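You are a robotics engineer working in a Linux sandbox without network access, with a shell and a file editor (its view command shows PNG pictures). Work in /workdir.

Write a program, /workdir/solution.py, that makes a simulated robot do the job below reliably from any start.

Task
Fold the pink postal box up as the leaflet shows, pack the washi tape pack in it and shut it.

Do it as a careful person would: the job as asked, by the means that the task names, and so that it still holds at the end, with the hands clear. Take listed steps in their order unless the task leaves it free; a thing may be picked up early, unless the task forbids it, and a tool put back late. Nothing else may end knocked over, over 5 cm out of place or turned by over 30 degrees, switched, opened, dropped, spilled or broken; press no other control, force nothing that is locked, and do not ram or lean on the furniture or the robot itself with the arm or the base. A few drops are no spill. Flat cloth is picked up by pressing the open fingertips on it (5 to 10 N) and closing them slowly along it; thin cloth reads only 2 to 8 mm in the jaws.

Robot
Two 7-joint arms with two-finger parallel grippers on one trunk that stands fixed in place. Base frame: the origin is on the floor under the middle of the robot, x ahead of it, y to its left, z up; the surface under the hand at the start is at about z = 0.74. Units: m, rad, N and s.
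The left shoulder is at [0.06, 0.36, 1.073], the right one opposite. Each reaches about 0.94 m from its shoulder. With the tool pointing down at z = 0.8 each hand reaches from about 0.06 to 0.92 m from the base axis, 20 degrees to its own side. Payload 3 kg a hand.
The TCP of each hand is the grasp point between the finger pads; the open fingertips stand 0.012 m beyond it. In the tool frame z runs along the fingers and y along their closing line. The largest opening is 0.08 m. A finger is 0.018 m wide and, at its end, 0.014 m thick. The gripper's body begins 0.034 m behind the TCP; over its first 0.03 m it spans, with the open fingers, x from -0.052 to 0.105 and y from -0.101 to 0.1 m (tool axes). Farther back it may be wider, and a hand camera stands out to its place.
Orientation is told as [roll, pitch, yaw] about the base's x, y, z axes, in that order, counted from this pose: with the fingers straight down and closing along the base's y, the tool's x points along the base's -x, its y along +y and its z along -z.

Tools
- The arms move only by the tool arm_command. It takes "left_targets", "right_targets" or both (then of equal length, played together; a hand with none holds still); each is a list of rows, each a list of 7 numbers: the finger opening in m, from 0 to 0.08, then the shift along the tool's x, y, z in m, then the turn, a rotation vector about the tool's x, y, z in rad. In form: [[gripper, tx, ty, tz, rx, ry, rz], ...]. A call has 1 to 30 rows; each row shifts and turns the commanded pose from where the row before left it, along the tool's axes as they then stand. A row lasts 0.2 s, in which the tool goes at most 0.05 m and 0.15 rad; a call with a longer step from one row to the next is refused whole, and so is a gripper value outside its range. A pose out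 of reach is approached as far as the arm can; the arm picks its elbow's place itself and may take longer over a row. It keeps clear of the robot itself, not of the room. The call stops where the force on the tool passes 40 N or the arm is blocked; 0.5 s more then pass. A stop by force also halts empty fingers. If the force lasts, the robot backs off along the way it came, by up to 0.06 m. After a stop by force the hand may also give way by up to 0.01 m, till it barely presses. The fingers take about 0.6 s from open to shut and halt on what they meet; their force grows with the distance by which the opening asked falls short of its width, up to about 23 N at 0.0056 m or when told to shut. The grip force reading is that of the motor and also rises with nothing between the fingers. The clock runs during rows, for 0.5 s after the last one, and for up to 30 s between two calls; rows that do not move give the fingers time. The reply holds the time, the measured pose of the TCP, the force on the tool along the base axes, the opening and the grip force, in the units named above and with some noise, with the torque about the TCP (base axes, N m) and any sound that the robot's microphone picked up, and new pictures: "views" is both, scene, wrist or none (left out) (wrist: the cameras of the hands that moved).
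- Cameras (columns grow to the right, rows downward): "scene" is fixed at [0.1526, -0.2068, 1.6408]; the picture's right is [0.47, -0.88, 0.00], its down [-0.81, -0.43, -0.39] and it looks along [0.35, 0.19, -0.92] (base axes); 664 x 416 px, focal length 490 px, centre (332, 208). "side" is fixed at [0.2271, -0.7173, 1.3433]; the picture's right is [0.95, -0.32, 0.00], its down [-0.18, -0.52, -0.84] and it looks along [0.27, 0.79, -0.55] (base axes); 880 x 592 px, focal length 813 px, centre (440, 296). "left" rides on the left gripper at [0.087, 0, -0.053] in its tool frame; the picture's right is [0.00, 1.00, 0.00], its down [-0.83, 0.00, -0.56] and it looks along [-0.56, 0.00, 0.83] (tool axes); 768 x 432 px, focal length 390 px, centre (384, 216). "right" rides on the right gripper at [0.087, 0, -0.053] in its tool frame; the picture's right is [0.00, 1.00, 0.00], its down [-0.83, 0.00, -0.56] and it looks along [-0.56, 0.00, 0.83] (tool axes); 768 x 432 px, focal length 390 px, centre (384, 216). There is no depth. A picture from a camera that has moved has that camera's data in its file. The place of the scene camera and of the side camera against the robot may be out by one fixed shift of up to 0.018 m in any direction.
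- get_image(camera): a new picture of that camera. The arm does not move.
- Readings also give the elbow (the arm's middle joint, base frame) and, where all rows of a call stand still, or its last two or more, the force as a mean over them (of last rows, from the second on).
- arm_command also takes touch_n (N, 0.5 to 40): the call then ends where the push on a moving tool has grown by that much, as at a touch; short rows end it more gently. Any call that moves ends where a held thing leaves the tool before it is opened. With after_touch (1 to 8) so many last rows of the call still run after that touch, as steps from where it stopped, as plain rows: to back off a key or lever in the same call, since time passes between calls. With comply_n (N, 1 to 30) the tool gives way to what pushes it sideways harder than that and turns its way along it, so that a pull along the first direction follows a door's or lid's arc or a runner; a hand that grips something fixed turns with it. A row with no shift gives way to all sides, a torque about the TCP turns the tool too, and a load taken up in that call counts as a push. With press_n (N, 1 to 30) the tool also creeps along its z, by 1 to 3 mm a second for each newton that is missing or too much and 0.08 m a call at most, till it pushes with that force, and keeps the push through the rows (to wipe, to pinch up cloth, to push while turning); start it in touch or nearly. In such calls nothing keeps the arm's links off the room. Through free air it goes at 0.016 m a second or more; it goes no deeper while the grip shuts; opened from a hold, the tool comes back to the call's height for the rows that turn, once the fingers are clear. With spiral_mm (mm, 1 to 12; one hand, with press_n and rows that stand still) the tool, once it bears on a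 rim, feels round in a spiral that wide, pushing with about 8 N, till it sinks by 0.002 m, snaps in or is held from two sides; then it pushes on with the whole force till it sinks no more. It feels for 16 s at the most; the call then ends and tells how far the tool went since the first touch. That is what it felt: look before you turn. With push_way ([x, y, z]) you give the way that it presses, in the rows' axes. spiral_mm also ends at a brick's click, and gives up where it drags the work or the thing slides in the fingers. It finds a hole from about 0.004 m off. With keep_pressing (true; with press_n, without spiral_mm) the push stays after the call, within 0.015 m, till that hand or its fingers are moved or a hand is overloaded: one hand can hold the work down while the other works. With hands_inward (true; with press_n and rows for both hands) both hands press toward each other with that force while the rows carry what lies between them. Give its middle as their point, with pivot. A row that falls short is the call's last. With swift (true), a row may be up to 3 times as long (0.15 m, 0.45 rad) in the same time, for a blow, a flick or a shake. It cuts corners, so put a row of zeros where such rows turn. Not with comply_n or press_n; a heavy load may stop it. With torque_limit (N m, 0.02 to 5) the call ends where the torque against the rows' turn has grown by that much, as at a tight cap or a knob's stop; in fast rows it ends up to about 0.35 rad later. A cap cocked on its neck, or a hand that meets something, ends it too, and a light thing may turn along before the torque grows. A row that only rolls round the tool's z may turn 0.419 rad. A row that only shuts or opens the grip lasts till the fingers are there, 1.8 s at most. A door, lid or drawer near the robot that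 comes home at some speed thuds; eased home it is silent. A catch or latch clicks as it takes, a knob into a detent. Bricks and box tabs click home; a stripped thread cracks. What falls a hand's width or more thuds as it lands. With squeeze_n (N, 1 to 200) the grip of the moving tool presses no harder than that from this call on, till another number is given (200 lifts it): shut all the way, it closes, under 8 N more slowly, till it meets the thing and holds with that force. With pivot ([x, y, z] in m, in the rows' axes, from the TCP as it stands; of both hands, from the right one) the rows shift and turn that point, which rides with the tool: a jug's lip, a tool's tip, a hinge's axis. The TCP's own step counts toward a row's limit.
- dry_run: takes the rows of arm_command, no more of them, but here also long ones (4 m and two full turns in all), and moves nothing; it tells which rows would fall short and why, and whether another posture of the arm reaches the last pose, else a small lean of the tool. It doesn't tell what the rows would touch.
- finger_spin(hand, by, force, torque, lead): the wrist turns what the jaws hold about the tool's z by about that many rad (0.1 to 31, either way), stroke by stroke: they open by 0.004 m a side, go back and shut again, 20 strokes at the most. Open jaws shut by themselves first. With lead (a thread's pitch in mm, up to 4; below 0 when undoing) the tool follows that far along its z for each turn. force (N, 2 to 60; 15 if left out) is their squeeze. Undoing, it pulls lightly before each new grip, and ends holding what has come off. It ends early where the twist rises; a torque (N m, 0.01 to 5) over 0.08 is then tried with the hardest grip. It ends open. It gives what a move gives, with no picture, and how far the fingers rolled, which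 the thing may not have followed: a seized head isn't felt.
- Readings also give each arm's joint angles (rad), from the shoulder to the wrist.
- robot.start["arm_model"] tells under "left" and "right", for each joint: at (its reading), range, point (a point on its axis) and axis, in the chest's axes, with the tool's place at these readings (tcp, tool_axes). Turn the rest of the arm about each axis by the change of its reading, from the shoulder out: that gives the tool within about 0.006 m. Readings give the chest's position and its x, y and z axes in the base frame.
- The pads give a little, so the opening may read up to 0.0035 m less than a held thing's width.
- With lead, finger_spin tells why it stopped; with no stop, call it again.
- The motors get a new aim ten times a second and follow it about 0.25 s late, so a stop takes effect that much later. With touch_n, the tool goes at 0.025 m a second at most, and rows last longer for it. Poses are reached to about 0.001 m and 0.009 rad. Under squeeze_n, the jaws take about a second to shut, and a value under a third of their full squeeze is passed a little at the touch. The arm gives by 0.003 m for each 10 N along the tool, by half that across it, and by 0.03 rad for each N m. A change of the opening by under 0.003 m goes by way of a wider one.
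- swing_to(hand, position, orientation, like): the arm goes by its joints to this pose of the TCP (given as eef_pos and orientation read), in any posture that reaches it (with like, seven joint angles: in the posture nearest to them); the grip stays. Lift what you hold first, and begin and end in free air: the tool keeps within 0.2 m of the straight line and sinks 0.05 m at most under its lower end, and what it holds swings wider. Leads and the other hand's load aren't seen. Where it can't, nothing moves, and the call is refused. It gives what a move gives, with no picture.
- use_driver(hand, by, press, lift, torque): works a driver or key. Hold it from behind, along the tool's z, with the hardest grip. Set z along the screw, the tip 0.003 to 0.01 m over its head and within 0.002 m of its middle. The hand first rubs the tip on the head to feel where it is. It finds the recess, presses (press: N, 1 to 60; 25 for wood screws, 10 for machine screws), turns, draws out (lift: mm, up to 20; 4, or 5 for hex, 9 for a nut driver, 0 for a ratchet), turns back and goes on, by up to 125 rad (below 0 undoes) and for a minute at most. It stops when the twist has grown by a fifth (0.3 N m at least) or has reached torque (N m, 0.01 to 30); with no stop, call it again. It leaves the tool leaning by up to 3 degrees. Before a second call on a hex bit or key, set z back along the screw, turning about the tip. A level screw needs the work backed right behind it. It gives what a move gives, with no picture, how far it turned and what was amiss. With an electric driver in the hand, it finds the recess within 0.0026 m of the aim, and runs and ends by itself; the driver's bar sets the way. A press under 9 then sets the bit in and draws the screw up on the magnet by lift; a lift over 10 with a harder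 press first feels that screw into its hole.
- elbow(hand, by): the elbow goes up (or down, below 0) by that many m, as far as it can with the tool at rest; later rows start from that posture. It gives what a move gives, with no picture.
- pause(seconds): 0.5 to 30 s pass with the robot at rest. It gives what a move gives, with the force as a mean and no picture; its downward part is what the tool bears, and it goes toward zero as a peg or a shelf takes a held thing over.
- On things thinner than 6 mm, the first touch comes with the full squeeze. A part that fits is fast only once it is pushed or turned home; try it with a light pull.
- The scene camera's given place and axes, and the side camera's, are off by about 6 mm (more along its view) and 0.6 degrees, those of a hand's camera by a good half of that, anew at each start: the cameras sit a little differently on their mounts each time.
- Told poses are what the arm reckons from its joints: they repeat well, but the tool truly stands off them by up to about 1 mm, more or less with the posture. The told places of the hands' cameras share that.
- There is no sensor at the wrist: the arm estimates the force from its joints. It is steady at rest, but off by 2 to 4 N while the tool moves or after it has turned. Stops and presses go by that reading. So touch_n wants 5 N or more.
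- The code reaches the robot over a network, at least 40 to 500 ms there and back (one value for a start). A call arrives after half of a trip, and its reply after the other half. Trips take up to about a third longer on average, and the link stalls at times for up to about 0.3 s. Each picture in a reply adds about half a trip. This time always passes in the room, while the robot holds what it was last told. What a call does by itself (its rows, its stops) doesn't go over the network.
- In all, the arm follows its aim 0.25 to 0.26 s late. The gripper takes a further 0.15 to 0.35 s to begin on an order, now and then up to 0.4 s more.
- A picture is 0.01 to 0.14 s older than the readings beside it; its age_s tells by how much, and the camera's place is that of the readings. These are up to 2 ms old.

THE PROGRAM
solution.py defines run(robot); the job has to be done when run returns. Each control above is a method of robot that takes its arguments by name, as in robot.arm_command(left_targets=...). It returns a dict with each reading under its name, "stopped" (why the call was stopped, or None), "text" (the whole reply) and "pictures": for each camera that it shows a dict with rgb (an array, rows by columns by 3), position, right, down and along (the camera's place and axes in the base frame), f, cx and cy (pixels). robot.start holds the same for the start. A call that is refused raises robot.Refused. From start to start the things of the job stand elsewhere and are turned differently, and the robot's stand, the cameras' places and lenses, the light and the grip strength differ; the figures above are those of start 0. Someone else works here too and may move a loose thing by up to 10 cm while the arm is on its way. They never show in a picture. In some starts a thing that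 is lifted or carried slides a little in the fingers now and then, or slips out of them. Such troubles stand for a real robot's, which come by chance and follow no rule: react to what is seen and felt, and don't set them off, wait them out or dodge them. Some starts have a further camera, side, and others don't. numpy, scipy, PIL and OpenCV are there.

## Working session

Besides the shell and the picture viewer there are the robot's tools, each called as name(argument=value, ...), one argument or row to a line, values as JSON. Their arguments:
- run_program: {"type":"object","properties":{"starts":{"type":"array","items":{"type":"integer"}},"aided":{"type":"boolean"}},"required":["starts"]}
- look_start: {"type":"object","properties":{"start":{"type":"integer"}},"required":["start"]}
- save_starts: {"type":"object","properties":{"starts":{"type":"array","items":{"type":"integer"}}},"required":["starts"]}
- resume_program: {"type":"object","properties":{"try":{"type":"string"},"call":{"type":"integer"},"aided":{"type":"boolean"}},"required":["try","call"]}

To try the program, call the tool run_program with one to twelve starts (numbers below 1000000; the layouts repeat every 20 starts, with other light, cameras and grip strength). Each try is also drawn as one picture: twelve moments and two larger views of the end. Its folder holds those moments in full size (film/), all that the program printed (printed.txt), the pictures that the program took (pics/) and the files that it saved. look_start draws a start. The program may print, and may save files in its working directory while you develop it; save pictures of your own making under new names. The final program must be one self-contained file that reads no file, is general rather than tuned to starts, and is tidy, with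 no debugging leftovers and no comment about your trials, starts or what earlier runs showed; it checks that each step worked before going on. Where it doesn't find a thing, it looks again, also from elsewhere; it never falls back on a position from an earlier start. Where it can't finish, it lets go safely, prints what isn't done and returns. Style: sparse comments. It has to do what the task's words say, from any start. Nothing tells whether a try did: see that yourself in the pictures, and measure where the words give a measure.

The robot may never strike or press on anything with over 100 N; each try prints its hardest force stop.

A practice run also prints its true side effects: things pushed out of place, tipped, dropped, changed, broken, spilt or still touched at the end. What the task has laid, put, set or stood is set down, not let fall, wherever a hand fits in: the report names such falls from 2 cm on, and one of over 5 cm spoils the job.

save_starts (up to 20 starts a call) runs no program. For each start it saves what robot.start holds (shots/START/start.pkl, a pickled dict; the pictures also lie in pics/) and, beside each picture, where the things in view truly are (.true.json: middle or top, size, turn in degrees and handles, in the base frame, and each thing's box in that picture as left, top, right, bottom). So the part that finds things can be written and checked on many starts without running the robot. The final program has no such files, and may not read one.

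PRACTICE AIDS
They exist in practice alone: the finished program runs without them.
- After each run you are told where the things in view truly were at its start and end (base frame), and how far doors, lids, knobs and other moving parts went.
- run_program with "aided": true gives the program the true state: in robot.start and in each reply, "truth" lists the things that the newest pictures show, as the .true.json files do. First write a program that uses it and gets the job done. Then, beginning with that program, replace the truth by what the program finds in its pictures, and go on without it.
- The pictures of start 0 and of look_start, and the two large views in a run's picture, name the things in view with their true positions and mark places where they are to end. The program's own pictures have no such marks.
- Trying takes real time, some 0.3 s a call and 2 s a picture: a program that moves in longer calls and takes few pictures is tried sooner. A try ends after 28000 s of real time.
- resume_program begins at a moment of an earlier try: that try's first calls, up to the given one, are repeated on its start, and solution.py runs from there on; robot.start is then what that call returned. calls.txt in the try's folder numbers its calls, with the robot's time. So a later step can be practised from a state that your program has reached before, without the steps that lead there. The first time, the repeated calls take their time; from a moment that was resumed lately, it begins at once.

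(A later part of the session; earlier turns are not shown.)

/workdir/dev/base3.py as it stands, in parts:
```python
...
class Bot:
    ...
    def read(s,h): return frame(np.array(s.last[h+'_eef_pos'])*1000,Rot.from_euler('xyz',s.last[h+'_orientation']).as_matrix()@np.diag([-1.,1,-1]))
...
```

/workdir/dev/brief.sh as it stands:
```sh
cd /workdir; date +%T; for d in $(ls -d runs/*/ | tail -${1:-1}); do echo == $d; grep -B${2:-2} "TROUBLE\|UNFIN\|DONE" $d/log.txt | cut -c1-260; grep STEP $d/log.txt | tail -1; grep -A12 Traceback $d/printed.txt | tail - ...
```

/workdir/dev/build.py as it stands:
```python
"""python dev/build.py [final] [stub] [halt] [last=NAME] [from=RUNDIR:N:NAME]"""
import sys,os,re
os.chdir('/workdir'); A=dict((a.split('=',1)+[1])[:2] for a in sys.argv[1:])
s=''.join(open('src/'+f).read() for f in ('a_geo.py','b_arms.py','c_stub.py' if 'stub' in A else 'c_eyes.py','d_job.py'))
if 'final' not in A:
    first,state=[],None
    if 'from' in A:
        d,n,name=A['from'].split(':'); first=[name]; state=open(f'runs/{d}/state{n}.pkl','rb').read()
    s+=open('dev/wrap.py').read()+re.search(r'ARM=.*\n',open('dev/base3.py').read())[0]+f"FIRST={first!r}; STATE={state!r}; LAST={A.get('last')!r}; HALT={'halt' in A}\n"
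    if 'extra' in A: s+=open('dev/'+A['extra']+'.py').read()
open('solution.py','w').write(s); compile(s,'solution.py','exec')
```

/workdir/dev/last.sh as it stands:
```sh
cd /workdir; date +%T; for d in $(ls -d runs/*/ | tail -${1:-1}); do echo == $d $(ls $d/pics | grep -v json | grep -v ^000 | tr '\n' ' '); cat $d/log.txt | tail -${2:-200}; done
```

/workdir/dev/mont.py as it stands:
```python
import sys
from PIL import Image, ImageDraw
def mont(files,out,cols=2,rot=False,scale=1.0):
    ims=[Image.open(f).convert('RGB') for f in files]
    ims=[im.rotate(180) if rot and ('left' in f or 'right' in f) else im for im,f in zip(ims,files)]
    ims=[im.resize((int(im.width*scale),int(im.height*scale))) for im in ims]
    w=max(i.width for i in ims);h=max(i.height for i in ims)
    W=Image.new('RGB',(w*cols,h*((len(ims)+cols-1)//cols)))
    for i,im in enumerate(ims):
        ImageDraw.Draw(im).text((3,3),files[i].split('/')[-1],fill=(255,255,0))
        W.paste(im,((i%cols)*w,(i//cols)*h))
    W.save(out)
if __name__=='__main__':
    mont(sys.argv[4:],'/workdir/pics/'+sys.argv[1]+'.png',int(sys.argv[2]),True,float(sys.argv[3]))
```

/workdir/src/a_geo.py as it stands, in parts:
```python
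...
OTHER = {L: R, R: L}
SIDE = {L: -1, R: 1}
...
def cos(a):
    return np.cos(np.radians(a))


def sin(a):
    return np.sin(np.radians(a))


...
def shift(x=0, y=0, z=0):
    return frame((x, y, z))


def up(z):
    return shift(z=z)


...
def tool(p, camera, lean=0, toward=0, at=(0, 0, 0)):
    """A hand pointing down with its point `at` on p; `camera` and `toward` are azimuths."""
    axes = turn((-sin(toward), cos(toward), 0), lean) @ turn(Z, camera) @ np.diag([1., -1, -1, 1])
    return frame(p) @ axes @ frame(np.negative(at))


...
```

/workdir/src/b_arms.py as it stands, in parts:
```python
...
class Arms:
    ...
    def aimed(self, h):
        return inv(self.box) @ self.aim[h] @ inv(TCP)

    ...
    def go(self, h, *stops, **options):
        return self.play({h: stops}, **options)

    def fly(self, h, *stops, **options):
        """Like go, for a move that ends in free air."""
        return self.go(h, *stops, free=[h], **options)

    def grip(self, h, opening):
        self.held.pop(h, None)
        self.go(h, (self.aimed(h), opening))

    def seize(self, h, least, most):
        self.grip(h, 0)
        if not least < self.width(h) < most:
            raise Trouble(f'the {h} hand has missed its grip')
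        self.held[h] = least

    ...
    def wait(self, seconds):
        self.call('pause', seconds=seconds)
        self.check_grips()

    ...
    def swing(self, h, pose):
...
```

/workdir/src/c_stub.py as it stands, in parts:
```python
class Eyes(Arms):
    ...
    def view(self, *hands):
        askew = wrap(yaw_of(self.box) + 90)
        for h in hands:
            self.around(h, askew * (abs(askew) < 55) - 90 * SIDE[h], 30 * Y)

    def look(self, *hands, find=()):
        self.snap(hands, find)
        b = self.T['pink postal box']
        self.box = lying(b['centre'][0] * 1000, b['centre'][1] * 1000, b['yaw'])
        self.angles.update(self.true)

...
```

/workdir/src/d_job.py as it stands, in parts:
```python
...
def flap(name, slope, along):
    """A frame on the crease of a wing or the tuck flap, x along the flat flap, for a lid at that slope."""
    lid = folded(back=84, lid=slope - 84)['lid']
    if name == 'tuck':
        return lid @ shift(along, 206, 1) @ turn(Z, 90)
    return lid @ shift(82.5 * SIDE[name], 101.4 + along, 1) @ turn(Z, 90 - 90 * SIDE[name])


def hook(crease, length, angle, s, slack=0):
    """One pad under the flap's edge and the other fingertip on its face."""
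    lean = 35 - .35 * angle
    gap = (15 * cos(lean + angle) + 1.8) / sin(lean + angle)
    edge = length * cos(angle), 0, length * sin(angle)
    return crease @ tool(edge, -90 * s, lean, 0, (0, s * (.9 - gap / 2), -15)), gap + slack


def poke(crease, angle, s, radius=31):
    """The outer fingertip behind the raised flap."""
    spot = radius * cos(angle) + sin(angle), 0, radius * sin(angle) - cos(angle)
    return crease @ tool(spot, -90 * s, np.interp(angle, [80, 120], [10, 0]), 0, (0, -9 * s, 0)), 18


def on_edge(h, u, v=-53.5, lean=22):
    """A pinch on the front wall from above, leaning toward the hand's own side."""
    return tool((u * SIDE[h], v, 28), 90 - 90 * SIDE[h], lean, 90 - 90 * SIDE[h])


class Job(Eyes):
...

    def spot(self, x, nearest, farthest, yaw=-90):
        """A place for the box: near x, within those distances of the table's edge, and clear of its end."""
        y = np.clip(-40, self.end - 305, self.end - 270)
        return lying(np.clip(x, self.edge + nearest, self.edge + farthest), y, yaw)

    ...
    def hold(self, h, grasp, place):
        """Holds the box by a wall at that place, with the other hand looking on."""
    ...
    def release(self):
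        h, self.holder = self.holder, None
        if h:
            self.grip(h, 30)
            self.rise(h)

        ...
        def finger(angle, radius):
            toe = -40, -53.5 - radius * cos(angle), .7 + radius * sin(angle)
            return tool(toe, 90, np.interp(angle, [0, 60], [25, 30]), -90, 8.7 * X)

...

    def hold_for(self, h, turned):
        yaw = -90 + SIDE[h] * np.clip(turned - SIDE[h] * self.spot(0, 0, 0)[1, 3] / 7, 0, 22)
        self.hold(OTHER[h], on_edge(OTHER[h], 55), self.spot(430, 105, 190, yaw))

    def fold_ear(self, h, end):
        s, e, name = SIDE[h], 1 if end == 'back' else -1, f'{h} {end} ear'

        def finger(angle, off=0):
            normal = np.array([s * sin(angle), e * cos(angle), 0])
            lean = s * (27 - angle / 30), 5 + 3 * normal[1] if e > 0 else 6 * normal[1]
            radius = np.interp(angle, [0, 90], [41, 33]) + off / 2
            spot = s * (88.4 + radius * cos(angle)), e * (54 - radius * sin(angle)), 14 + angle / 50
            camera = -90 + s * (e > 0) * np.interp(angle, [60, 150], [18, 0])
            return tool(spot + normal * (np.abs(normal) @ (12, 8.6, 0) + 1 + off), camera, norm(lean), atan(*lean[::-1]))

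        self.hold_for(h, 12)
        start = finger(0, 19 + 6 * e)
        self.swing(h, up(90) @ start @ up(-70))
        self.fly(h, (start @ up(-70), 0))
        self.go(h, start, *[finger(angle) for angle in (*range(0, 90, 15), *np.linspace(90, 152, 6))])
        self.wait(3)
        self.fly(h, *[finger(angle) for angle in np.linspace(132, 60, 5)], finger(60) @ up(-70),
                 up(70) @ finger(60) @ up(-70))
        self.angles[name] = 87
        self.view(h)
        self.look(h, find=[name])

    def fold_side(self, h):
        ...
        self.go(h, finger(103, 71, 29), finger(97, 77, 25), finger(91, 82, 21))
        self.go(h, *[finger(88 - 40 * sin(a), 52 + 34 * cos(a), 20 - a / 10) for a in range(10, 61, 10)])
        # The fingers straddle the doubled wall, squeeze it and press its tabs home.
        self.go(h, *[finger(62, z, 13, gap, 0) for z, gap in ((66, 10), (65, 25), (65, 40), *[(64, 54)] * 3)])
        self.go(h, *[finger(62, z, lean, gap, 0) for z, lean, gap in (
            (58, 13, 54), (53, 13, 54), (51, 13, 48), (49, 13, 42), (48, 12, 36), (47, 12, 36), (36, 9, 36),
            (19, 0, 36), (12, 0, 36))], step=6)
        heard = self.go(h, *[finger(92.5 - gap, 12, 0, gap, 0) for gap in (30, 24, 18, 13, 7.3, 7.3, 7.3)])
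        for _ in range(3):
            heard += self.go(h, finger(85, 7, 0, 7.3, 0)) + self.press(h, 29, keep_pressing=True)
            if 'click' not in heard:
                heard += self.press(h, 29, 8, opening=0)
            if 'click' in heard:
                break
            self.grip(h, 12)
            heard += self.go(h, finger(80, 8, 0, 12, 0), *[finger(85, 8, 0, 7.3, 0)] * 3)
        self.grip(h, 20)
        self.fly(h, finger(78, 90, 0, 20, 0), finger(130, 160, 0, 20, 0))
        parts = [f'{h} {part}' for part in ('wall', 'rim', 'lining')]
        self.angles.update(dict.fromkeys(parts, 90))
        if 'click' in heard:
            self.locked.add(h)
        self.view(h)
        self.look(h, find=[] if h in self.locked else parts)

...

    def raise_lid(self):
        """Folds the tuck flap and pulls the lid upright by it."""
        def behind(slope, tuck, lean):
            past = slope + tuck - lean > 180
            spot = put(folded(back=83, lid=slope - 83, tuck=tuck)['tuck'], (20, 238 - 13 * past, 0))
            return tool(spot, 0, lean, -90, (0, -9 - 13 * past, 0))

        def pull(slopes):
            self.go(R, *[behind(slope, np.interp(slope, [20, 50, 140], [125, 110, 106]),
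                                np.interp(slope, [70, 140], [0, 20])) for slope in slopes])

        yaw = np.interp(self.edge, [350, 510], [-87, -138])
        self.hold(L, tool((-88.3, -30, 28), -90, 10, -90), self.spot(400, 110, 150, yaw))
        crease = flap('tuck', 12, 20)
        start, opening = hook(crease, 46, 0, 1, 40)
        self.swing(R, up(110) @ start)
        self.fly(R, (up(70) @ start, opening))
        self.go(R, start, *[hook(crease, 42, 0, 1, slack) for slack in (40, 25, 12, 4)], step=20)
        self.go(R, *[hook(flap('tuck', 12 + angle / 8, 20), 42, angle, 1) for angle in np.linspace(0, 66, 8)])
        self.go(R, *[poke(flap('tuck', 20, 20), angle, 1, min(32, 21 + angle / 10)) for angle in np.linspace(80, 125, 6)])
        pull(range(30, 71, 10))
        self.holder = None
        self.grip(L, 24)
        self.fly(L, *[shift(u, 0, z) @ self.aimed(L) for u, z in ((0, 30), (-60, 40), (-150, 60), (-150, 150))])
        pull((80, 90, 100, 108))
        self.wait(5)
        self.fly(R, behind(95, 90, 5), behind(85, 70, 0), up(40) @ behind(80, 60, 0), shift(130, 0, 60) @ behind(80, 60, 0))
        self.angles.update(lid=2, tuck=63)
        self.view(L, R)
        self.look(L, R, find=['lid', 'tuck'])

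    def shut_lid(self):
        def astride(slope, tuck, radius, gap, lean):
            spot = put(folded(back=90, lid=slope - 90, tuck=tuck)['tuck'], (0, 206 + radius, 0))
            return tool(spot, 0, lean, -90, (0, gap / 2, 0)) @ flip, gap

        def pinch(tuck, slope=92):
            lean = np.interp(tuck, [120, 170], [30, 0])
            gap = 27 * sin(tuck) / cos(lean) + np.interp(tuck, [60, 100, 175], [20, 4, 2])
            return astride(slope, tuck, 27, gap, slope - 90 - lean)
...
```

resume_program(
  try="062_start11",
  call=181,
  aided=true,
)

```text
start 11: the program ran to its end; ended at 378 s after 15 calls; force stops 0; side effects: post box front is still touched; post box left side is still touched; post box left roll is still touched; picture: runs/063_start11/film.png
truly, at the start (base frame, m): pink postal box middle [0.471, -0.323, 0.741], turned -41.0 degrees; washi tape pack middle [0.499, -0.021, 0.75], turned 53.0 degrees; pink postal box inside top [0.474, -0.32, 0.742], turned -41.0 degrees; pink postal box left lid wing middle [0.497, -0.139, 0.741], turned to 0.0 degrees (shut 90.0, open 0.0); letter peg middle [0.47, -0.6, 0.767], turned -90.0 degrees; pink postal box right front ear middle [0.506, -0.453, 0.741], turned to -0.0 degrees (shut 90.0, open 0.0); pink postal box left back ear middle [0.436, -0.193, 0.741], turned to 0.0 degrees (shut 90.0, open 0.0); letter peg middle [0.525, -0.6, 0.767], turned -90.0 degrees; pink postal box front wall middle [0.421, -0.381, 0.741], turned to 0.0 degrees (shut 90.0, open 0.0); pink postal box tuck flap middle [0.62, -0.151, 0.741], turned to -0.0 degrees (shut 90.0, open 0.0); pink postal box lid middle [0.572, -0.206, 0.741], turned to -0.0 degrees (shut 90.0,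 open 0.0); letter rack middle [0.525, -0.6, 0.75], turned -90.0 degrees; pink postal box right outer wall middle [0.558, -0.398, 0.741], turned to -0.0 degrees (shut 90.0, open 0.0); letter peg middle [0.58, -0.6, 0.767], turned -90.0 degrees; pink postal box right wall top middle [0.578, -0.415, 0.741], turned to 0.0 degrees (shut 90.0, open 0.0); pink postal box right inner wall middle [0.597, -0.432, 0.741], turned to 0.0 degrees (shut 90.0, open 0.0)
truly, at the end (base frame, m): pink postal box middle [0.43, -0.195, 0.741], turned -90.0 degrees; washi tape pack middle [0.666, 0.027, 0.75], turned -180.0 degrees; pink postal box inside top [0.434, -0.195, 0.742], turned -90.0 degrees; pink postal box left front ear middle [0.4, -0.106, 0.764], turned to 89.4 degrees (shut 90.0, open 0.0); pink postal box left outer wall middle [0.43, -0.104, 0.765], turned to 89.4 degrees (shut 90.0, open 0.0); pink postal box left inner wall middle [0.43, -0.109, 0.766], turned to 94.6 degrees (shut 90.0, open 0.0); pink postal box left wall top middle [0.43, -0.106, 0.789], turned to 84.5 degrees (shut 90.0, open 0.0); pink postal box right front ear middle [0.4, -0.285, 0.764], turned to 86.8 degrees (shut 90.0, open 0.0); pink postal box left back ear middle [0.464, -0.106, 0.766], turned to 89.4 degrees (shut 90.0, open 0.0); pink postal box front wall middle [0.377, -0.195, 0.765], turned to 89.8 degrees (shut 90.0, open 0.0); pink postal box right outer wall middle [0.43, -0.31, 0.742], turned to 0.9 degrees (shut 90.0, open 0.0); pink postal box right back ear middle [0.463, -0.285, 0.767], turned to 85.5 degrees (shut 90.0, open 0.0); pink postal box right wall top middle [0.43, -0.336, 0.743], turned to 1.2 degrees (shut 90.0, open 0.0); pink postal box back wall middle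 [0.487, -0.195, 0.765], turned to 83.5 degrees (shut 90.0, open 0.0); pink postal box right inner wall middle [0.43, -0.362, 0.744], turned to 1.2 degrees (shut 90.0, open 0.0); pink postal box left lid wing middle [0.54, -0.095, 0.809], turned to 0.1 degrees (shut 90.0, open 0.0)
truly, parts that move: pink postal box left lid wing turns from 90 (shut) to 0 (open) degrees: 0 at the start, 0 to 0.1 on the way, 0.1 at the end; pink postal box right front ear turns from 90 (shut) to 0 (open) degrees: -0 at the start, -17.9 to 151.8 on the way, 86.8 at the end; pink postal box left back ear turns from 90 (shut) to 0 (open) degrees: 0 at the start, -30 to 149.1 on the way, 89.4 at the end; pink postal box front wall turns from 90 (shut) to 0 (open) degrees: 0 at the start, -0.5 to 145.4 on the way, 89.8 at the end; pink postal box tuck flap turns from 90 (shut) to 0 (open) degrees: -0 at the start, -0 to -0 on the way, -0 at the end; pink postal box lid turns from 90 (shut) to 0 (open) degrees: -0 at the start, -110.5 to 5.1 on the way, -61.2 at the end; pink postal box right outer wall turns from 90 (shut) to 0 (open) degrees: -0 at the start, -0.1 to 4.5 on the way, 0.9 at the end; pink postal box right wall top turns from 90 (shut) to 0 (open) degrees: 0 at the start, 0 to 1.5 on the way, 1.2 at the end
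```

```bash
cd /workdir && sh dev/last.sh; d=$(ls -d runs/*/ | tail -1); python dev/mont.py m 2 1 $(ls $d/pics/*left.png | tail -2) $(ls $d/pics/*right.png | tail -2)
```

```text
03:02:07
== runs/063_start11/ 217_scene.png 218_left.png 219_right.png 229_scene.png 230_left.png 231_right.png
  172:365 run+7 l[-89 -15 6] e[0.0 -0.1 0.0] F[3 -1 0] g7.2 |[0 0 1] 0/0 rfe=87 lbe=90 front=90 lid=-61 lfe=90 rbe=86 back=82 lO=90 lT=63 lI=115
     {'back ear': 90.1, 'front ear': 89.6, 'wall': 90.0, 'rim': 63.4, 'lining': 115.2}
  173:366 run+7 l[-89 -15 6] e[0.0 -0.1 0.9] F[3 0 2] g7.2 |[0 0 1] 0/0
     {'back ear': 90.0, 'front ear': 89.5, 'wall': 90.0, 'rim': 63.8, 'lining': 115.0}
  174:368 run+7 l[-88 -15 6] e[0.2 0.0 1.7] F[1 0 3] g7.2 |[0 0 1] 0/0
     {'back ear': 90.0, 'front ear': 89.5, 'wall': 90.0, 'rim': 64.9, 'lining': 113.9}
  175:369 run+7 l[-88 -15 6] e[0.4 0.1 2.5] F[0 0 5] g7.5 |[0 0 1] 0/0 lT=68 lI=110
     {'back ear': 89.9, 'front ear': 89.5, 'wall': 89.8, 'rim': 68.5, 'lining': 110.3}
  176:370 run+7 l[-88 -15 5] e[0.7 0.4 3.1] F[-2 -2 8] g7.8 |[0 0 1] 0/0 lT=72 lI=107
     {'back ear': 90.0, 'front ear': 89.5, 'wall': 89.8, 'rim': 72.1, 'lining': 106.6}
  177:372 run+7 l[-88 -14 5] e[0.7 0.5 3.9] F[-1 -2 7] g7.8 |[0 0 1] 0/0 lT=74 lI=105
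     {'back ear': 90.0, 'front ear': 89.5, 'wall': 89.7, 'rim': 74.2, 'lining': 104.6}
  178:373 run+7 l[-88 -14 5] e[0.7 0.5 4.8] F[-1 -1 10] g7.8 |[0 0 1] 0/0
     {'back ear': 89.9, 'front ear': 89.5, 'wall': 89.6, 'rim': 74.3, 'lining': 104.5}
  179:375 run+7 l[-88 -14 5] e[0.7 0.6 5.8] F[0 -2 13] g7.8 |[0 0 1] 0/0
     {'back ear': 89.8, 'front ear': 89.5, 'wall': 89.6, 'rim': 74.3, 'lining': 104.5}
  180:376 run+7 l[-88 -15 5] e[0.6 0.5 6.5] F[0 -2 14] g7.8 |[0 0 1] 0/0 lT=79 lI=100
     {'back ear': 89.5, 'front ear': 89.5, 'wall': 89.5, 'rim': 78.6, 'lining': 100.4}
```

View /workdir/pics/m.png

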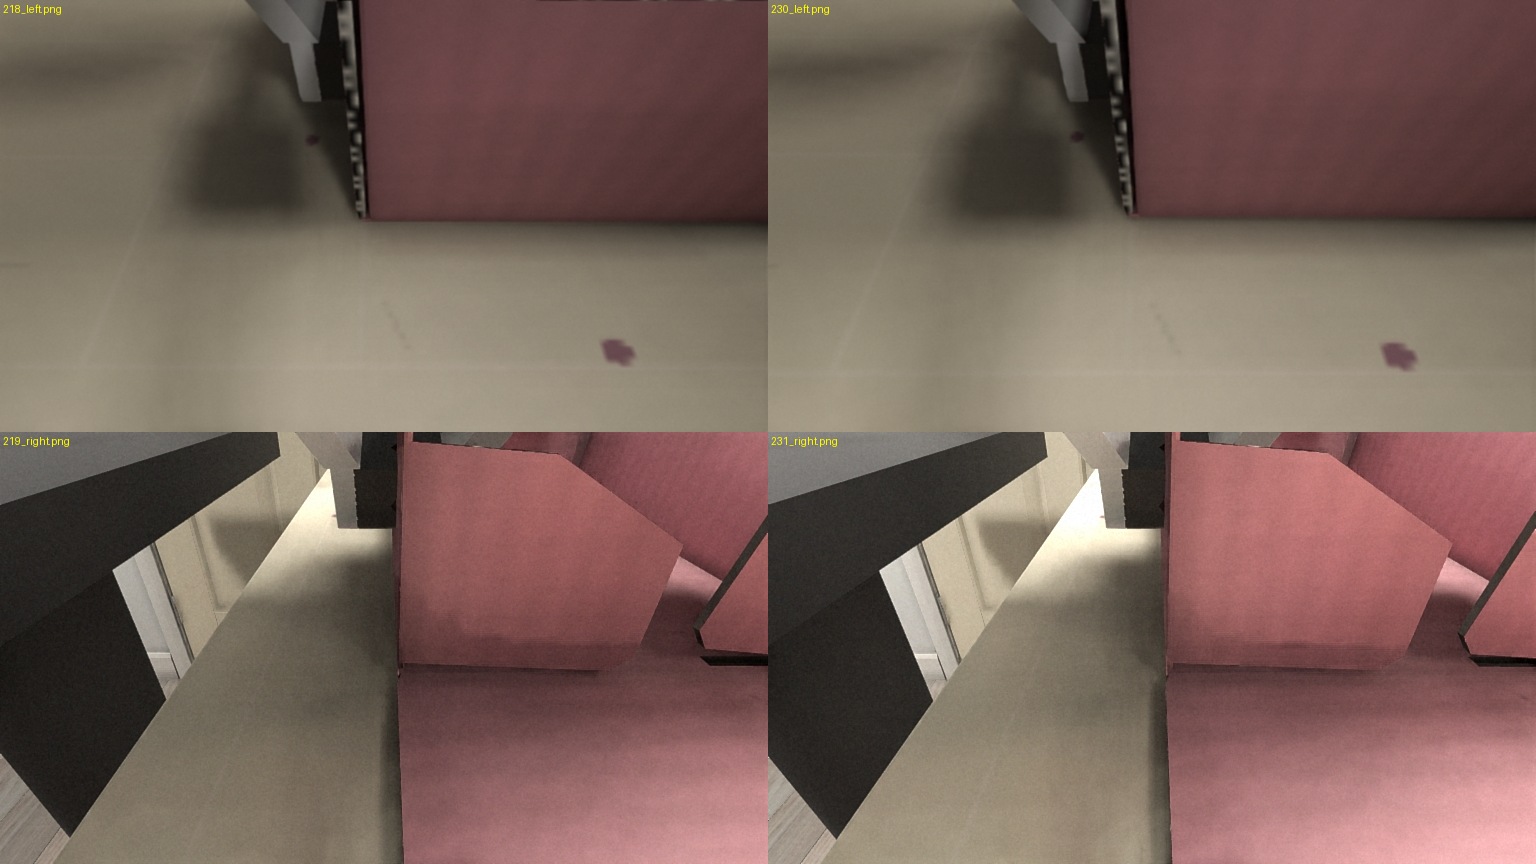

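```bash
cd /workdir && python - <<'E'
p='src/d_job.py'; s=open(p).read()
a=s.index("        for _ in range(3):\n            heard +="); b=s.index("        self.grip(h, 20)")
s=s[:a]+'''        for u, gap in ((85, 7.6), (85.8, 6), (84.2, 7.6), (86.6, 6), (85, 9), (86, 3)):
            if 'click' not in heard:
                heard += self.go(h, finger(u, 7, 0, gap, 0))
                heard += self.go(h, *[finger(u, -6, 0, gap, 0)] * 8, step=.7, touch_n=36)
'''+s[b:]
s=s.replace('''        self.grip(h, 20)
        self.fly(h, finger(78, 90, 0, 20, 0)''','''        self.go(h, finger(85, 9, 0, 7.6, 0))
        self.grip(h, 20)
        self.fly(h, finger(78, 90, 0, 20, 0)''')
a=s.index("    def raise_lid"); b=s.index("    def shut_lid")
s=s[:a]+'''    def raise_lid(self):
        """Folds the tuck flap and pulls the lid upright by it."""
        def by_flap(slope, gap=0):
            tuck = min(66, 142 - slope)
            return flap('tuck', slope, -45) @ tool((26 * cos(tuck), 0, 26 * sin(tuck)), 90, 90 - tuck), gap

        yaw = np.interp(self.edge, [325, 510], [-85, -42])
        self.hold(R, tool((88.3, -30, 28), -90, 10, -90), self.spot(400, 110, 150, yaw, 200))
        crease = flap('tuck', 16, -45)
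        start, opening = hook(crease, 46, 0, -1, 40)
        self.swing(L, up(110) @ start)
        self.fly(L, (up(70) @ start, opening))
        self.go(L, start, *[hook(crease, 42, 0, -1, slack) for slack in (40, 25, 12, 4)], step=20)
        self.go(L, *[hook(flap('tuck', 16 + angle / 10, -45), 42, angle, -1) for angle in np.linspace(0, 66, 8)])
        self.go(L, *[poke(flap('tuck', 22, -45), angle, -1, min(32, 21 + angle / 10))
                     for angle in (*np.linspace(80, 125, 6), 105, 85)], by_flap(25, 18))
        self.seize(L, .6, 5)
        self.go(L, *[by_flap(slope) for slope in np.linspace(30, 110, 11)])
        self.wait(8)
        self.go(L, by_flap(100), by_flap(92), by_flap(86))
        self.grip(L, 30)
        self.fly(L, self.aimed(L) @ up(-30), shift(-100, 0, 20) @ self.aimed(L) @ up(-40))
        self.release()
        self.angles.update(lid=2, tuck=60)
        self.view(L, R)
        self.look(L, R, find=['lid', 'tuck'])

'''+s[b:]
s=s.replace('''    def spot(self, x, nearest, farthest, yaw=-90):
        """A place for the box: near x, within those distances of the table's edge, and clear of its end."""
        y = np.clip(-40, self.end - 305, self.end - 270)
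''','''    def spot(self, x, nearest, farthest, yaw=-90, inset=270):
        """A place for the box: near x, within those distances of the table's edge, and clear of its end."""
        y = min(-40, self.end - inset)
''')
s=s.replace('''    def hold_for(self, h, turned):
        yaw = -90 + SIDE[h] * np.clip(turned - SIDE[h] * self.spot(0, 0, 0)[1, 3] / 7, 0, 22)
        self.hold(OTHER[h], on_edge(OTHER[h], 55), self.spot(430, 105, 190, yaw))
''','''    def hold_for(self, h):
        yaw, inset = {L: (-90, 345), R: (-70, 270)}[h]
        self.hold(OTHER[h], on_edge(OTHER[h], 55), self.spot(430, 105, 190, yaw, inset))
''').replace("hold_for(h, 12)","hold_for(h)")
open(p,'w').write(s)
E
python dev/build.py stub halt
```

```text
(no output)
```

run_program(
  starts=[0,5,11],
  aided=true,
)

```text
start 0: the program ran to its end; ended at 33 s after 23 calls; force stops 0; side effects: none; picture: runs/064_start0/film.png
truly, at the start (base frame, m): pink postal box middle [0.399, -0.103, 0.741], turned -75.0 degrees; washi tape pack middle [0.577, 0.136, 0.75], turned 153.0 degrees; pink postal box inside top [0.403, -0.102, 0.742], turned -75.0 degrees; pink postal box left lid wing middle [0.525, 0.034, 0.741], turned to 0.0 degrees (shut 90.0, open 0.0); pink postal box left back ear middle [0.445, 0.024, 0.741], turned to 0.0 degrees (shut 90.0, open 0.0); letter peg middle [0.53, -0.45, 0.767], turned -90.0 degrees; pink postal box left inner wall middle [0.357, 0.059, 0.741], turned to 0.0 degrees (shut 90.0, open 0.0); letter peg middle [0.475, -0.45, 0.767], turned -90.0 degrees; pink postal box left wall top middle [0.364, 0.034, 0.741], turned to 0.0 degrees (shut 90.0, open 0.0); pink postal box left outer wall middle [0.37, 0.009, 0.741],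 turned to 0.0 degrees (shut 90.0, open 0.0); letter rack middle [0.475, -0.45, 0.75], turned -90.0 degrees; letter peg middle [0.42, -0.45, 0.767], turned -90.0 degrees; pink postal box lid middle [0.548, -0.064, 0.741], turned to -0.0 degrees (shut 90.0, open 0.0); pink postal box tuck flap middle [0.619, -0.046, 0.741], turned to -0.0 degrees (shut 90.0, open 0.0); pink postal box back wall middle [0.474, -0.083, 0.741], turned to -0.0 degrees (shut 90.0, open 0.0); pink postal box right inner wall middle [0.441, -0.264, 0.741], turned to 0.0 degrees (shut 90.0, open 0.0)
truly, at the end (base frame, m): pink postal box middle [0.399, -0.103, 0.741], turned -75.0 degrees; washi tape pack middle [0.615, 0.176, 0.75], turned 179.0 degrees; pink postal box inside top [0.403, -0.102, 0.742], turned -75.0 degrees; pink postal box left lid wing middle [0.525, 0.034, 0.741], turned to 0.0 degrees (shut 90.0, open 0.0); letter peg middle [0.42, -0.45, 0.767], turned -90.0 degrees; letter peg middle [0.475, -0.45, 0.767], turned -90.0 degrees; pink postal box tuck flap middle [0.619, -0.046, 0.741], turned to -0.0 degrees (shut 90.0, open 0.0); pink postal box left back ear middle [0.445, 0.024, 0.741], turned to 0.0 degrees (shut 90.0, open 0.0); letter peg middle [0.53, -0.45, 0.767], turned -90.0 degrees; letter rack middle [0.475, -0.45, 0.75], turned -90.0 degrees; pink postal box lid middle [0.548, -0.064, 0.741], turned to -0.0 degrees (shut 90.0, open 0.0); pink postal box right inner wall middle [0.441, -0.264, 0.741], turned to 0.0 degrees (shut 90.0, open 0.0); pink postal box right wall top middle [0.435, -0.239, 0.741], turned to 0.0 degrees (shut 90.0, open 0.0); pink postal box left inner wall middle [0.357, 0.059, 0.741], turned to 0.0 degrees (shut 90.0, open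 0.0); pink postal box left wall top middle [0.364, 0.034, 0.741], turned to 0.0 degrees (shut 90.0, open 0.0); leaflet middle [0.784, -0.065, 0.873], turned -90.0 degrees
truly, parts that move: pink postal box left lid wing turns from 90 (shut) to 0 (open) degrees: 0 at the start, 0 to 0 on the way, 0 at the end; pink postal box left back ear turns from 90 (shut) to 0 (open) degrees: 0 at the start, 0 to 0 on the way, 0 at the end; pink postal box left inner wall turns from 90 (shut) to 0 (open) degrees: 0 at the start, 0 to 0 on the way, 0 at the end; pink postal box left wall top turns from 90 (shut) to 0 (open) degrees: 0 at the start, 0 to 0 on the way, 0 at the end; pink postal box left outer wall turns from 90 (shut) to 0 (open) degrees: 0 at the start, 0 to 0 on the way, 0 at the end; pink postal box lid turns from 90 (shut) to 0 (open) degrees: -0 at the start, -0 to -0 on the way, -0 at the end; pink postal box tuck flap turns from 90 (shut) to 0 (open) degrees: -0 at the start, -0 to -0 on the way, -0 at the end; pink postal box back wall turns from 90 (shut) to 0 (open) degrees: -0 at the start, -0 to -0 on the way, -0 at the end

start 5: the program ran to its end; ended at 91 s after 61 calls; force stops 1, the hardest at 40 N; side effects: post box left front ear is still touched; post box right back ear is still touched; picture: runs/064_start5/film.png
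truly, at the start (base frame, m): pink postal box middle [0.348, -0.098, 0.741], turned -78.0 degrees; washi tape pack middle [0.541, 0.052, 0.751], turned -25.0 degrees; pink postal box inside top [0.352, -0.097, 0.742], turned -78.0 degrees; leaflet middle [0.734, -0.155, 0.873], turned -88.0 degrees; pink postal box right lid wing middle [0.522, -0.162, 0.741], turned to 0.0 degrees (shut 90.0, open 0.0); pink postal box right back ear middle [0.446, -0.19, 0.741], turned to -0.0 degrees (shut 90.0, open 0.0); pink postal box right inner wall middle [0.384, -0.261, 0.741], turned to -0.0 degrees (shut 90.0, open 0.0); pink postal box right wall top middle [0.378, -0.236, 0.741], turned to -0.0 degrees (shut 90.0, open 0.0); pink postal box right outer wall middle [0.373, -0.21, 0.741], turned to -0.0 degrees (shut 90.0, open 0.0); letter peg middle [0.48, -0.55, 0.767], turned -90.0 degrees; pink postal box tuck flap middle [0.57, -0.049, 0.741], turned to -0.0 degrees (shut 90.0, open 0.0); pink postal box lid middle [0.498, -0.065, 0.741], turned to -0.0 degrees (shut 90.0, open 0.0); pink postal box left lid wing middle [0.479, 0.033, 0.741], turned to -0.0 degrees (shut 90.0, open 0.0); letter peg middle [0.425, -0.55, 0.767], turned -90.0 degrees; pink postal box back wall middle [0.424, -0.081, 0.741], turned to 0.0 degrees (shut 90.0, open 0.0); letter rack middle [0.425, -0.55, 0.75], turned -90.0 degrees
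truly, at the end (base frame, m): pink postal box middle [0.309, -0.14, 0.741], turned -85.0 degrees; washi tape pack middle [0.551, 0.051, 0.75], turned 12.0 degrees; pink postal box inside top [0.313, -0.139, 0.742], turned -85.0 degrees; pink postal box right back ear middle [0.395, -0.244, 0.741], turned to 0.3 degrees (shut 90.0, open 0.0); pink postal box left front ear middle [0.223, -0.036, 0.741], turned to 0.3 degrees (shut 90.0, open 0.0); pink postal box right wall top middle [0.323, -0.281, 0.741], turned to -0.0 degrees (shut 90.0, open 0.0); pink postal box right inner wall middle [0.325, -0.306, 0.741], turned to 0.0 degrees (shut 90.0, open 0.0); pink postal box left inner wall middle [0.294, 0.027, 0.741], turned to -0.0 degrees (shut 90.0, open 0.0); pink postal box left wall top middle [0.296, 0.001, 0.741], turned to -0.0 degrees (shut 90.0, open 0.0); pink postal box right outer wall middle [0.32, -0.254, 0.741], turned to 0.0 degrees (shut 90.0, open 0.0); pink postal box left outer wall middle [0.299, -0.025, 0.741], turned to 0.1 degrees (shut 90.0, open 0.0); pink postal box right lid wing middle [0.474, -0.225, 0.741], turned to 0.0 degrees (shut 90.0, open 0.0); pink postal box right front ear middle [0.244, -0.258, 0.741], turned to 0.0 degrees (shut 90.0, open 0.0); pink postal box left back ear middle [0.374, -0.022, 0.741], turned to 0.1 degrees (shut 90.0, open 0.0); pink postal box back wall middle [0.387, -0.133, 0.741], turned to -0.0 degrees (shut 90.0, open 0.0); pink postal box front wall middle [0.233, -0.147, 0.741], turned to 0.0 degrees (shut 90.0, open 0.0)
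truly, parts that move: pink postal box right lid wing turns from 90 (shut) to 0 (open) degrees: 0 at the start, 0 to 0 on the way, 0 at the end; pink postal box right back ear turns from 90 (shut) to 0 (open) degrees: -0 at the start, -0 to 0.7 on the way, 0.3 at the end; pink postal box right inner wall turns from 90 (shut) to 0 (open) degrees: -0 at the start, -0 to -0 on the way, 0 at the end; pink postal box right wall top turns from 90 (shut) to 0 (open) degrees: -0 at the start, -0 to -0 on the way, -0 at the end; pink postal box right outer wall turns from 90 (shut) to 0 (open) degrees: -0 at the start, -0 to -0 on the way, 0 at the end; pink postal box tuck flap turns from 90 (shut) to 0 (open) degrees: -0 at the start, -0 to 0.2 on the way, 0.2 at the end; pink postal box lid turns from 90 (shut) to 0 (open) degrees: -0 at the start, -0.1 to -0 on the way, -0.1 at the end; pink postal box left lid wing turns from 90 (shut) to 0 (open) degrees: -0 at the start, -0.1 to -0 on the way, -0.1 at the end
moving the pack aside: not done yet

start 11: the program ran to its end; ended at 89 s after 52 calls; force stops 1, the hardest at 40 N; side effects: post box right back ear is still touched; picture: runs/064_start11/film.png
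truly, at the start (base frame, m): pink postal box middle [0.471, -0.323, 0.741], turned -41.0 degrees; washi tape pack middle [0.499, -0.021, 0.75], turned 53.0 degrees; pink postal box inside top [0.474, -0.32, 0.742], turned -41.0 degrees; pink postal box left lid wing middle [0.497, -0.139, 0.741], turned to 0.0 degrees (shut 90.0, open 0.0); letter peg middle [0.47, -0.6, 0.767], turned -90.0 degrees; pink postal box right front ear middle [0.506, -0.453, 0.741], turned to -0.0 degrees (shut 90.0, open 0.0); pink postal box left back ear middle [0.436, -0.193, 0.741], turned to 0.0 degrees (shut 90.0, open 0.0); letter peg middle [0.525, -0.6, 0.767], turned -90.0 degrees; pink postal box front wall middle [0.421, -0.381, 0.741], turned to 0.0 degrees (shut 90.0, open 0.0); pink postal box tuck flap middle [0.62, -0.151, 0.741], turned to -0.0 degrees (shut 90.0, open 0.0); pink postal box lid middle [0.572, -0.206, 0.741], turned to -0.0 degrees (shut 90.0, open 0.0); letter rack middle [0.525, -0.6, 0.75], turned -90.0 degrees; pink postal box right outer wall middle [0.558, -0.398, 0.741], turned to -0.0 degrees (shut 90.0, open 0.0); letter peg middle [0.58, -0.6, 0.767], turned -90.0 degrees; pink postal box right wall top middle [0.578, -0.415, 0.741], turned to 0.0 degrees (shut 90.0, open 0.0); pink postal box right inner wall middle [0.597, -0.432, 0.741], turned to 0.0 degrees (shut 90.0, open 0.0)
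truly, at the end (base frame, m): pink postal box middle [0.408, -0.213, 0.741], turned -75.0 degrees; washi tape pack middle [0.666, 0.027, 0.75], turned -180.0 degrees; pink postal box inside top [0.412, -0.212, 0.742], turned -75.0 degrees; pink postal box right back ear middle [0.51, -0.301, 0.741], turned to -0.0 degrees (shut 90.0, open 0.0); pink postal box left front ear middle [0.306, -0.125, 0.742], turned to 1.2 degrees (shut 90.0, open 0.0); pink postal box right wall top middle [0.445, -0.35, 0.741], turned to 0.0 degrees (shut 90.0, open 0.0); pink postal box right inner wall middle [0.451, -0.375, 0.741], turned to 0.0 degrees (shut 90.0, open 0.0); pink postal box right outer wall middle [0.438, -0.324, 0.741], turned to -0.0 degrees (shut 90.0, open 0.0); pink postal box left inner wall middle [0.365, -0.052, 0.741], turned to 0.1 degrees (shut 90.0, open 0.0); pink postal box left wall top middle [0.372, -0.077, 0.741], turned to 0.1 degrees (shut 90.0, open 0.0); pink postal box left outer wall middle [0.378, -0.102, 0.741], turned to 0.1 degrees (shut 90.0, open 0.0); pink postal box right lid wing middle [0.585, -0.269, 0.741], turned to 0.0 degrees (shut 90.0, open 0.0); pink postal box back wall middle [0.483, -0.193, 0.741], turned to 0.0 degrees (shut 90.0, open 0.0); pink postal box right front ear middle [0.364, -0.34, 0.741], turned to 0.0 degrees (shut 90.0, open 0.0); pink postal box front wall middle [0.334, -0.233, 0.741], turned to 0.8 degrees (shut 90.0, open 0.0); pink postal box left back ear middle [0.453, -0.086, 0.741], turned to 0.0 degrees (shut 90.0, open 0.0)
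truly, parts that move: pink postal box left lid wing turns from 90 (shut) to 0 (open) degrees: 0 at the start, 0 to 0 on the way, 0 at the end; pink postal box right front ear turns from 90 (shut) to 0 (open) degrees: -0 at the start, -0 to -0 on the way, 0 at the end; pink postal box left back ear turns from 90 (shut) to 0 (open) degrees: 0 at the start, 0 to 0 on the way, 0 at the end; pink postal box front wall turns from 90 (shut) to 0 (open) degrees: 0 at the start, -0.6 to 0.8 on the way, 0.8 at the end; pink postal box tuck flap turns from 90 (shut) to 0 (open) degrees: -0 at the start, -0 to -0 on the way, -0 at the end; pink postal box lid turns from 90 (shut) to 0 (open) degrees: -0 at the start, -0 to -0 on the way, -0 at the end; pink postal box right outer wall turns from 90 (shut) to 0 (open) degrees: -0 at the start, -0 to -0 on the way, -0 at the end; pink postal box right wall top turns from 90 (shut) to 0 (open) degrees: 0 at the start, 0 to 0 on the way, 0 at the end
```

```bash
cd /workdir && sh dev/brief.sh 3; grep -h "fold_side+32" runs/064*/log.txt | cut -c1-170
```

```text
03:03:21
== runs/064_start0/
  21:31 lift_pack+12 l[-184 234 10] e[0.3 -0.4 -0.1] F[1 1 -2] g43.3 |[0 0 1] 0/0
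  22:33 clear_pack+3 l[-214 281 24] e[0.3 0.0 0.3] F[0 1 -3] g33.4 |[0 0 1] 0/0
TROUBLE the left hand has lost its grip
STEP moving the pack aside 15 {'box': [399.0, -103.0, -75.0], 'edge': 275, 'end': 225, 'holder': None, 'locked': set()}
== runs/064_start11/
  50:86 slide+33 l[-278.2 47.3 -1.5] e[-3.2 0.3 -1.6] F[-12 0 0] g0.0 r[56.6 21.7 1.0] e[3.9 -0.7 0.6] F[14 -1 1] g0.0 |[-110 34 1] -30/0
  51:88 slide+33 l[-292.9 64.9 -1.1] e[1.9 -6.5 -1.3] F[0 1 -1] g0.0 r[39.2 16.8 2.0] e[9.7 1.2 1.7] F[-1 -1 1] g13.8 |[-122 43 1] -34/0 !!stopped in row 6 (right hand): the force on the tool passed its limit at 40 N (the readings are from after the
TROUBLE stopped in row 6 (right hand): the force on the tool passed its limit at 40 N (the readings are from after the stop); the commanded pose is now the me
STEP folding the front wall 27 {'box': [471.0, -323.0, -41.0], 'edge': 325, 'end': 75, 'holder': None, 'locked': set()}
== runs/064_start5/
  59:89 slide+33 l[-130.4 -91.4 0.3] e[-0.7 -0.1 -0.2] F[-4 -2 0] g0.0 r[186.6 5.3 1.1] e[0.4 0.1 0.7] F[3 3 1] g0.0 |[29 -42 1] -6/0
  60:90 slide+33 l[-127.7 -94.7 0.7] e[-4.8 1.7 0.0] F[-3 -2 0] g0.0 r[191.4 -1.6 0.6] e[-6.4 15.0 0.3] F[2 3 1] g0.0 |[33 -47 1] -7/0 !!stopped in row 3 (left hand): the force on the tool passed its limit at 40 N (the readings are from after the 
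TROUBLE stopped in row 3 (left hand): the force on the tool passed its limit at 40 N (the readings are from after the stop); the commanded pose is now the mea
STEP folding the front wall 39 {'box': [348.0, -98.0, -78.0], 'edge': 225, 'end': 125, 'holder': None, 'locked': set()}
```

```bash
cd /workdir && sed -n 10,40p runs/064_start5/log.txt | cut -c1-190 | grep -v swing_to; grep -h "feel+2\|slide+33" runs/062_start{0,5,14}/log.txt | cut -c1-125
```

```text
  16:27 lift_pack+5 l[-150 -57 235] e[0.2 0.0 -0.1] F[-2 -2 1] g75.0 |[0 0 1] 0/0
  20:32 lift_pack+11 l[-107 220 10] e[0.0 0.4 0.2] F[-2 -1 2] g75.0 |[0 0 1] 0/0
  21:34 lift_pack+12 l[-107 220 10] e[-0.1 -0.2 -0.1] F[-3 -1 1] g44.4 |[0 0 1] 0/0
  22:36 clear_pack+3 l[-126 248 23] e[0.0 -0.6 -0.2] F[2 0 0] g44.4 |[0 0 1] 0/0
  23:38 set_pack+1 l[-126 249 10] e[-0.1 0.2 0.3] F[2 0 0] g44.2 |[0 0 1] 0/0
  24:39 set_pack+2 l[-126 249 10] e[-0.3 0.1 0.4] F[2 0 -1] g52.4 |[0 0 1] 0/0
  25:40 set_pack+3 l[-126 248 159] e[-0.3 -0.8 -0.3] F[1 1 0] g52.4 |[0 0 1] 0/0
  28:42 lift_pack+5 l[-126 248 159] e[0.0 -0.4 0.0] F[1 1 0] g75.3 |[0 0 1] 0/0
  32:45 lift_pack+11 l[-141 196 10] e[-0.3 -1.8 0.2] F[0 1 1] g75.3 |[0 0 1] 0/0
  33:47 lift_pack+12 l[-141 197 11] e[-0.1 0.1 0.4] F[0 0 1] g43.3 |[0 0 1] 0/0
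  34:49 clear_pack+3 l[-126 249 23] e[-0.1 0.0 -0.1] F[1 -1 0] g43.3 |[0 0 1] 0/0
  35:50 set_pack+1 l[-126 249 11] e[0.0 0.2 1.1] F[0 0 1] g43.3 |[0 0 1] 0/0
  36:52 set_pack+2 l[-126 249 10] e[0.0 0.2 0.1] F[1 1 0] g52.4 |[0 0 1] 0/0
  37:53 set_pack+3 l[-126 249 159] e[-0.3 0.5 -0.4] F[2 0 -1] g52.4 |[0 0 1] 0/0
STEP folding the front wall 39 {'box': [348.0, -98.0, -78.0], 'edge': 225, 'end': 125, 'holder': None, 'locked': set()}
  45:61 slide+22 l[-200 31 215] e[0.3 0.0 0.0] F[-5 -3 1] g0.0 |[0 0 1] 0/0
  46:63 slide+22 r[200 30 215] e[0.0 -0.1 0.0] F[3 3 -3] g0.0 |[0 0 1] 0/0
  52:75 slide+25 l[-157 -70 4] e[-0.5 0.0 0.2] F[-2 0 1] g0.0 r[155 67 4] e[0.2 0.6 0.1] F[2 1 0] g0.0 |[0 0 1] 0/0
  53:79 feel+2 l[-156.9 -70.3 0.1] e[0.1 -0.1 1.6] F[-1 -1 1] g0.0 |[0 0 1] 0/0 !!stopped in row 15 (left hand): the force on the tool changed by as much as was asked; the commanded pose now
  54:80 feel+4 l[-157.3 -70.4 3.6] e[-0.3 -0.1 -0.5] F[1 -1 -1] g0.0 |[0 0 1] 0/0
  55:83 feel+2 r[155.1 66.9 0.3] e[0.0 0.2 1.8] F[0 1 1] g0.0 |[0 0 1] 0/0
  56:84 feel+4 r[155 67 4] e[0.3 0.3 0.0] F[0 0 -1] g0.0 |[0 0 1] 0/0
  57:85 slide+33 l[-153.0 -66.2 1.3] e[-0.4 0.0 0.6] F[-1 -2 0] g0.0 r[151.8 62.3 1.8] e[0.8 0.0 0.9] F[1 2 1] g0.0 |[0 -1 1] 0/0
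  58:87 slide+33 l[-141.7 -78.6 0.5] e[-0.3 0.2 0.1] F[-4 -1 2] g0.0 r[169.7 33.8 0.9] e[0.9 0.0 0.5] F[-1 3 1] g0.0 |[15 -21 1] -3/0
  59:89 slide+33 l[-130.4 -91.4 0.3] e[-0.7 -0.1 -0.2] F[-4 -2 0] g0.0 r[186.6 5.3 1.1] e[0.4 0.1 0.7] F[3 3 1] g0.0 |[29 -42 1] -6/0
  41:60 feel+2 l[-155.7 -71.1 -0.2] e[0.3 -0.1 1.3] F[0 1 3] g0.0 |[0 0 1] 0/0
  43:64 feel+2 r[154.4 66.6 0.5] e[-0.2 0.3 2.0] F[1 -1 0] g0.0 |[0 0 1] 0/0 !!stopped in row 13 (right hand): the force on t
  45:66 slide+33 l[-152.8 -67.9 1.5] e[-0.2 -1.4 1.1] F[-4 -4 5] g0.0 r[152.1 62.3 1.6] e[1.4 0.6 0.5] F[3 2 2] g0.0 |[0 0 1]
  46:68 slide+33 l[-180.9 -68.4 1.2] e[0.4 -0.4 1.3] F[0 0 5] g0.0 r[130.3 40.1 1.0] e[0.1 -0.3 0.2] F[4 1 0] g0.0 |[-26 -11 
  47:70 slide+33 l[-209.1 -69.0 1.3] e[0.1 0.2 1.8] F[1 0 7] g0.0 r[109.6 18.6 1.2] e[0.6 -0.2 0.3] F[2 1 -1] g0.0 |[-50 -22 
  48:71 slide+33 l[-228.7 -67.0 0.8] e[0.0 -1.1 1.8] F[-1 -4 9] g0.0 r[95.1 1.8 1.0] e[0.2 0.6 0.1] F[4 0 0] g0.0 |[-68 -28 1
  49:73 slide+33 l[-232.0 -56.2 0.7] e[0.1 -1.9 1.9] F[-4 -5 13] g0.0 r[96.1 -8.4 0.5] e[0.9 0.0 -0.4] F[5 0 0] g0.0 |[-69 -2
  41:65 feel+2 l[-156.2 -69.4 0.2] e[0.6 0.2 1.7] F[1 0 0] g0.0 |[0 0 1] 0/0 !!stopped in row 13 (left hand): the force on th
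  43:70 feel+2 r[155.1 65.9 0.2] e[-0.1 -0.2 1.7] F[0 -1 0] g0.0 |[0 0 1] 0/0 !!stopped in row 14 (right hand): the force on 
  45:72 slide+33 l[-153.2 -66.3 0.7] e[-0.6 -0.1 -0.1] F[-2 -1 -1] g0.0 r[151.2 63.2 0.9] e[0.1 0.9 0.1] F[3 1 -1] g0.0 |[0 0
  46:74 slide+33 l[-141.9 -79.1 0.4] e[-0.4 -0.2 -0.4] F[-6 0 -2] g0.0 r[169.5 34.1 0.9] e[0.7 0.3 0.1] F[2 2 0] g0.0 |[14 -2
  47:76 slide+33 l[-130.6 -91.3 1.1] e[-0.8 -0.1 0.1] F[-5 0 -1] g0.0 r[187.4 5.6 1.3] e[1.2 0.4 0.6] F[4 2 -2] g0.0 |[29 -41
  48:77 slide+33 l[-123.6 -96.5 1.2] e[-0.7 -0.1 0.3] F[-5 -2 -1] g0.0 r[198.8 -16.2 1.0] e[1.0 0.4 0.5] F[6 3 0] g0.0 |[39 -
  49:78 slide+33 l[-127.3 -87.7 0.2] e[-1.3 -0.5 -0.5] F[-7 -4 0] g0.0 r[199.6 -23.6 0.9] e[1.1 0.7 0.5] F[6 3 -2] g0.0 |[37 
  41:76 feel+2 l[-153.9 65.7 0.0] e[0.2 0.4 1.5] F[0 0 4] g0.0 |[0 0 1] 0/0
  43:80 feel+2 r[156.7 -70.6 0.3] e[0.2 0.1 1.8] F[0 -1 2] g0.0 |[0 0 1] 0/0 !!stopped in row 13 (right hand): the force on t
  45:83 slide+33 l[-151.7 61.3 1.0] e[-1.4 0.2 0.4] F[-2 2 3] g0.0 r[153.2 -67.1 0.3] e[0.8 0.0 -0.6] F[2 -3 1] g0.0 |[-1 -1 
  46:85 slide+33 l[-137.5 36.6 0.5] e[-2.0 0.1 0.1] F[-5 3 1] g0.0 r[179.3 -62.3 1.2] e[0.7 -0.4 0.0] F[4 -3 0] g0.0 |[19 -11
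  47:87 slide+33 l[-121.9 12.8 0.4] e[-2.1 0.3 0.0] F[-5 4 1] g0.0 r[204.0 -55.6 0.7] e[1.1 0.1 -0.4] F[5 -4 0] g0.0 |[40 -19
  48:89 slide+33 l[-110.5 -7.7 0.5] e[-1.9 0.6 0.0] F[-6 3 1] g0.0 r[221.7 -46.2 0.2] e[2.0 -0.7 -1.0] F[7 -3 1] g0.0 |[54 -2
  49:90 slide+33 l[-111.0 -22.9 0.2] e[-3.4 -0.5 -0.4] F[-8 1 0] g0.0 r[224.9 -28.2 0.4] e[2.0 -0.2 -1.1] F[9 -2 0] g0.0 |[56
```

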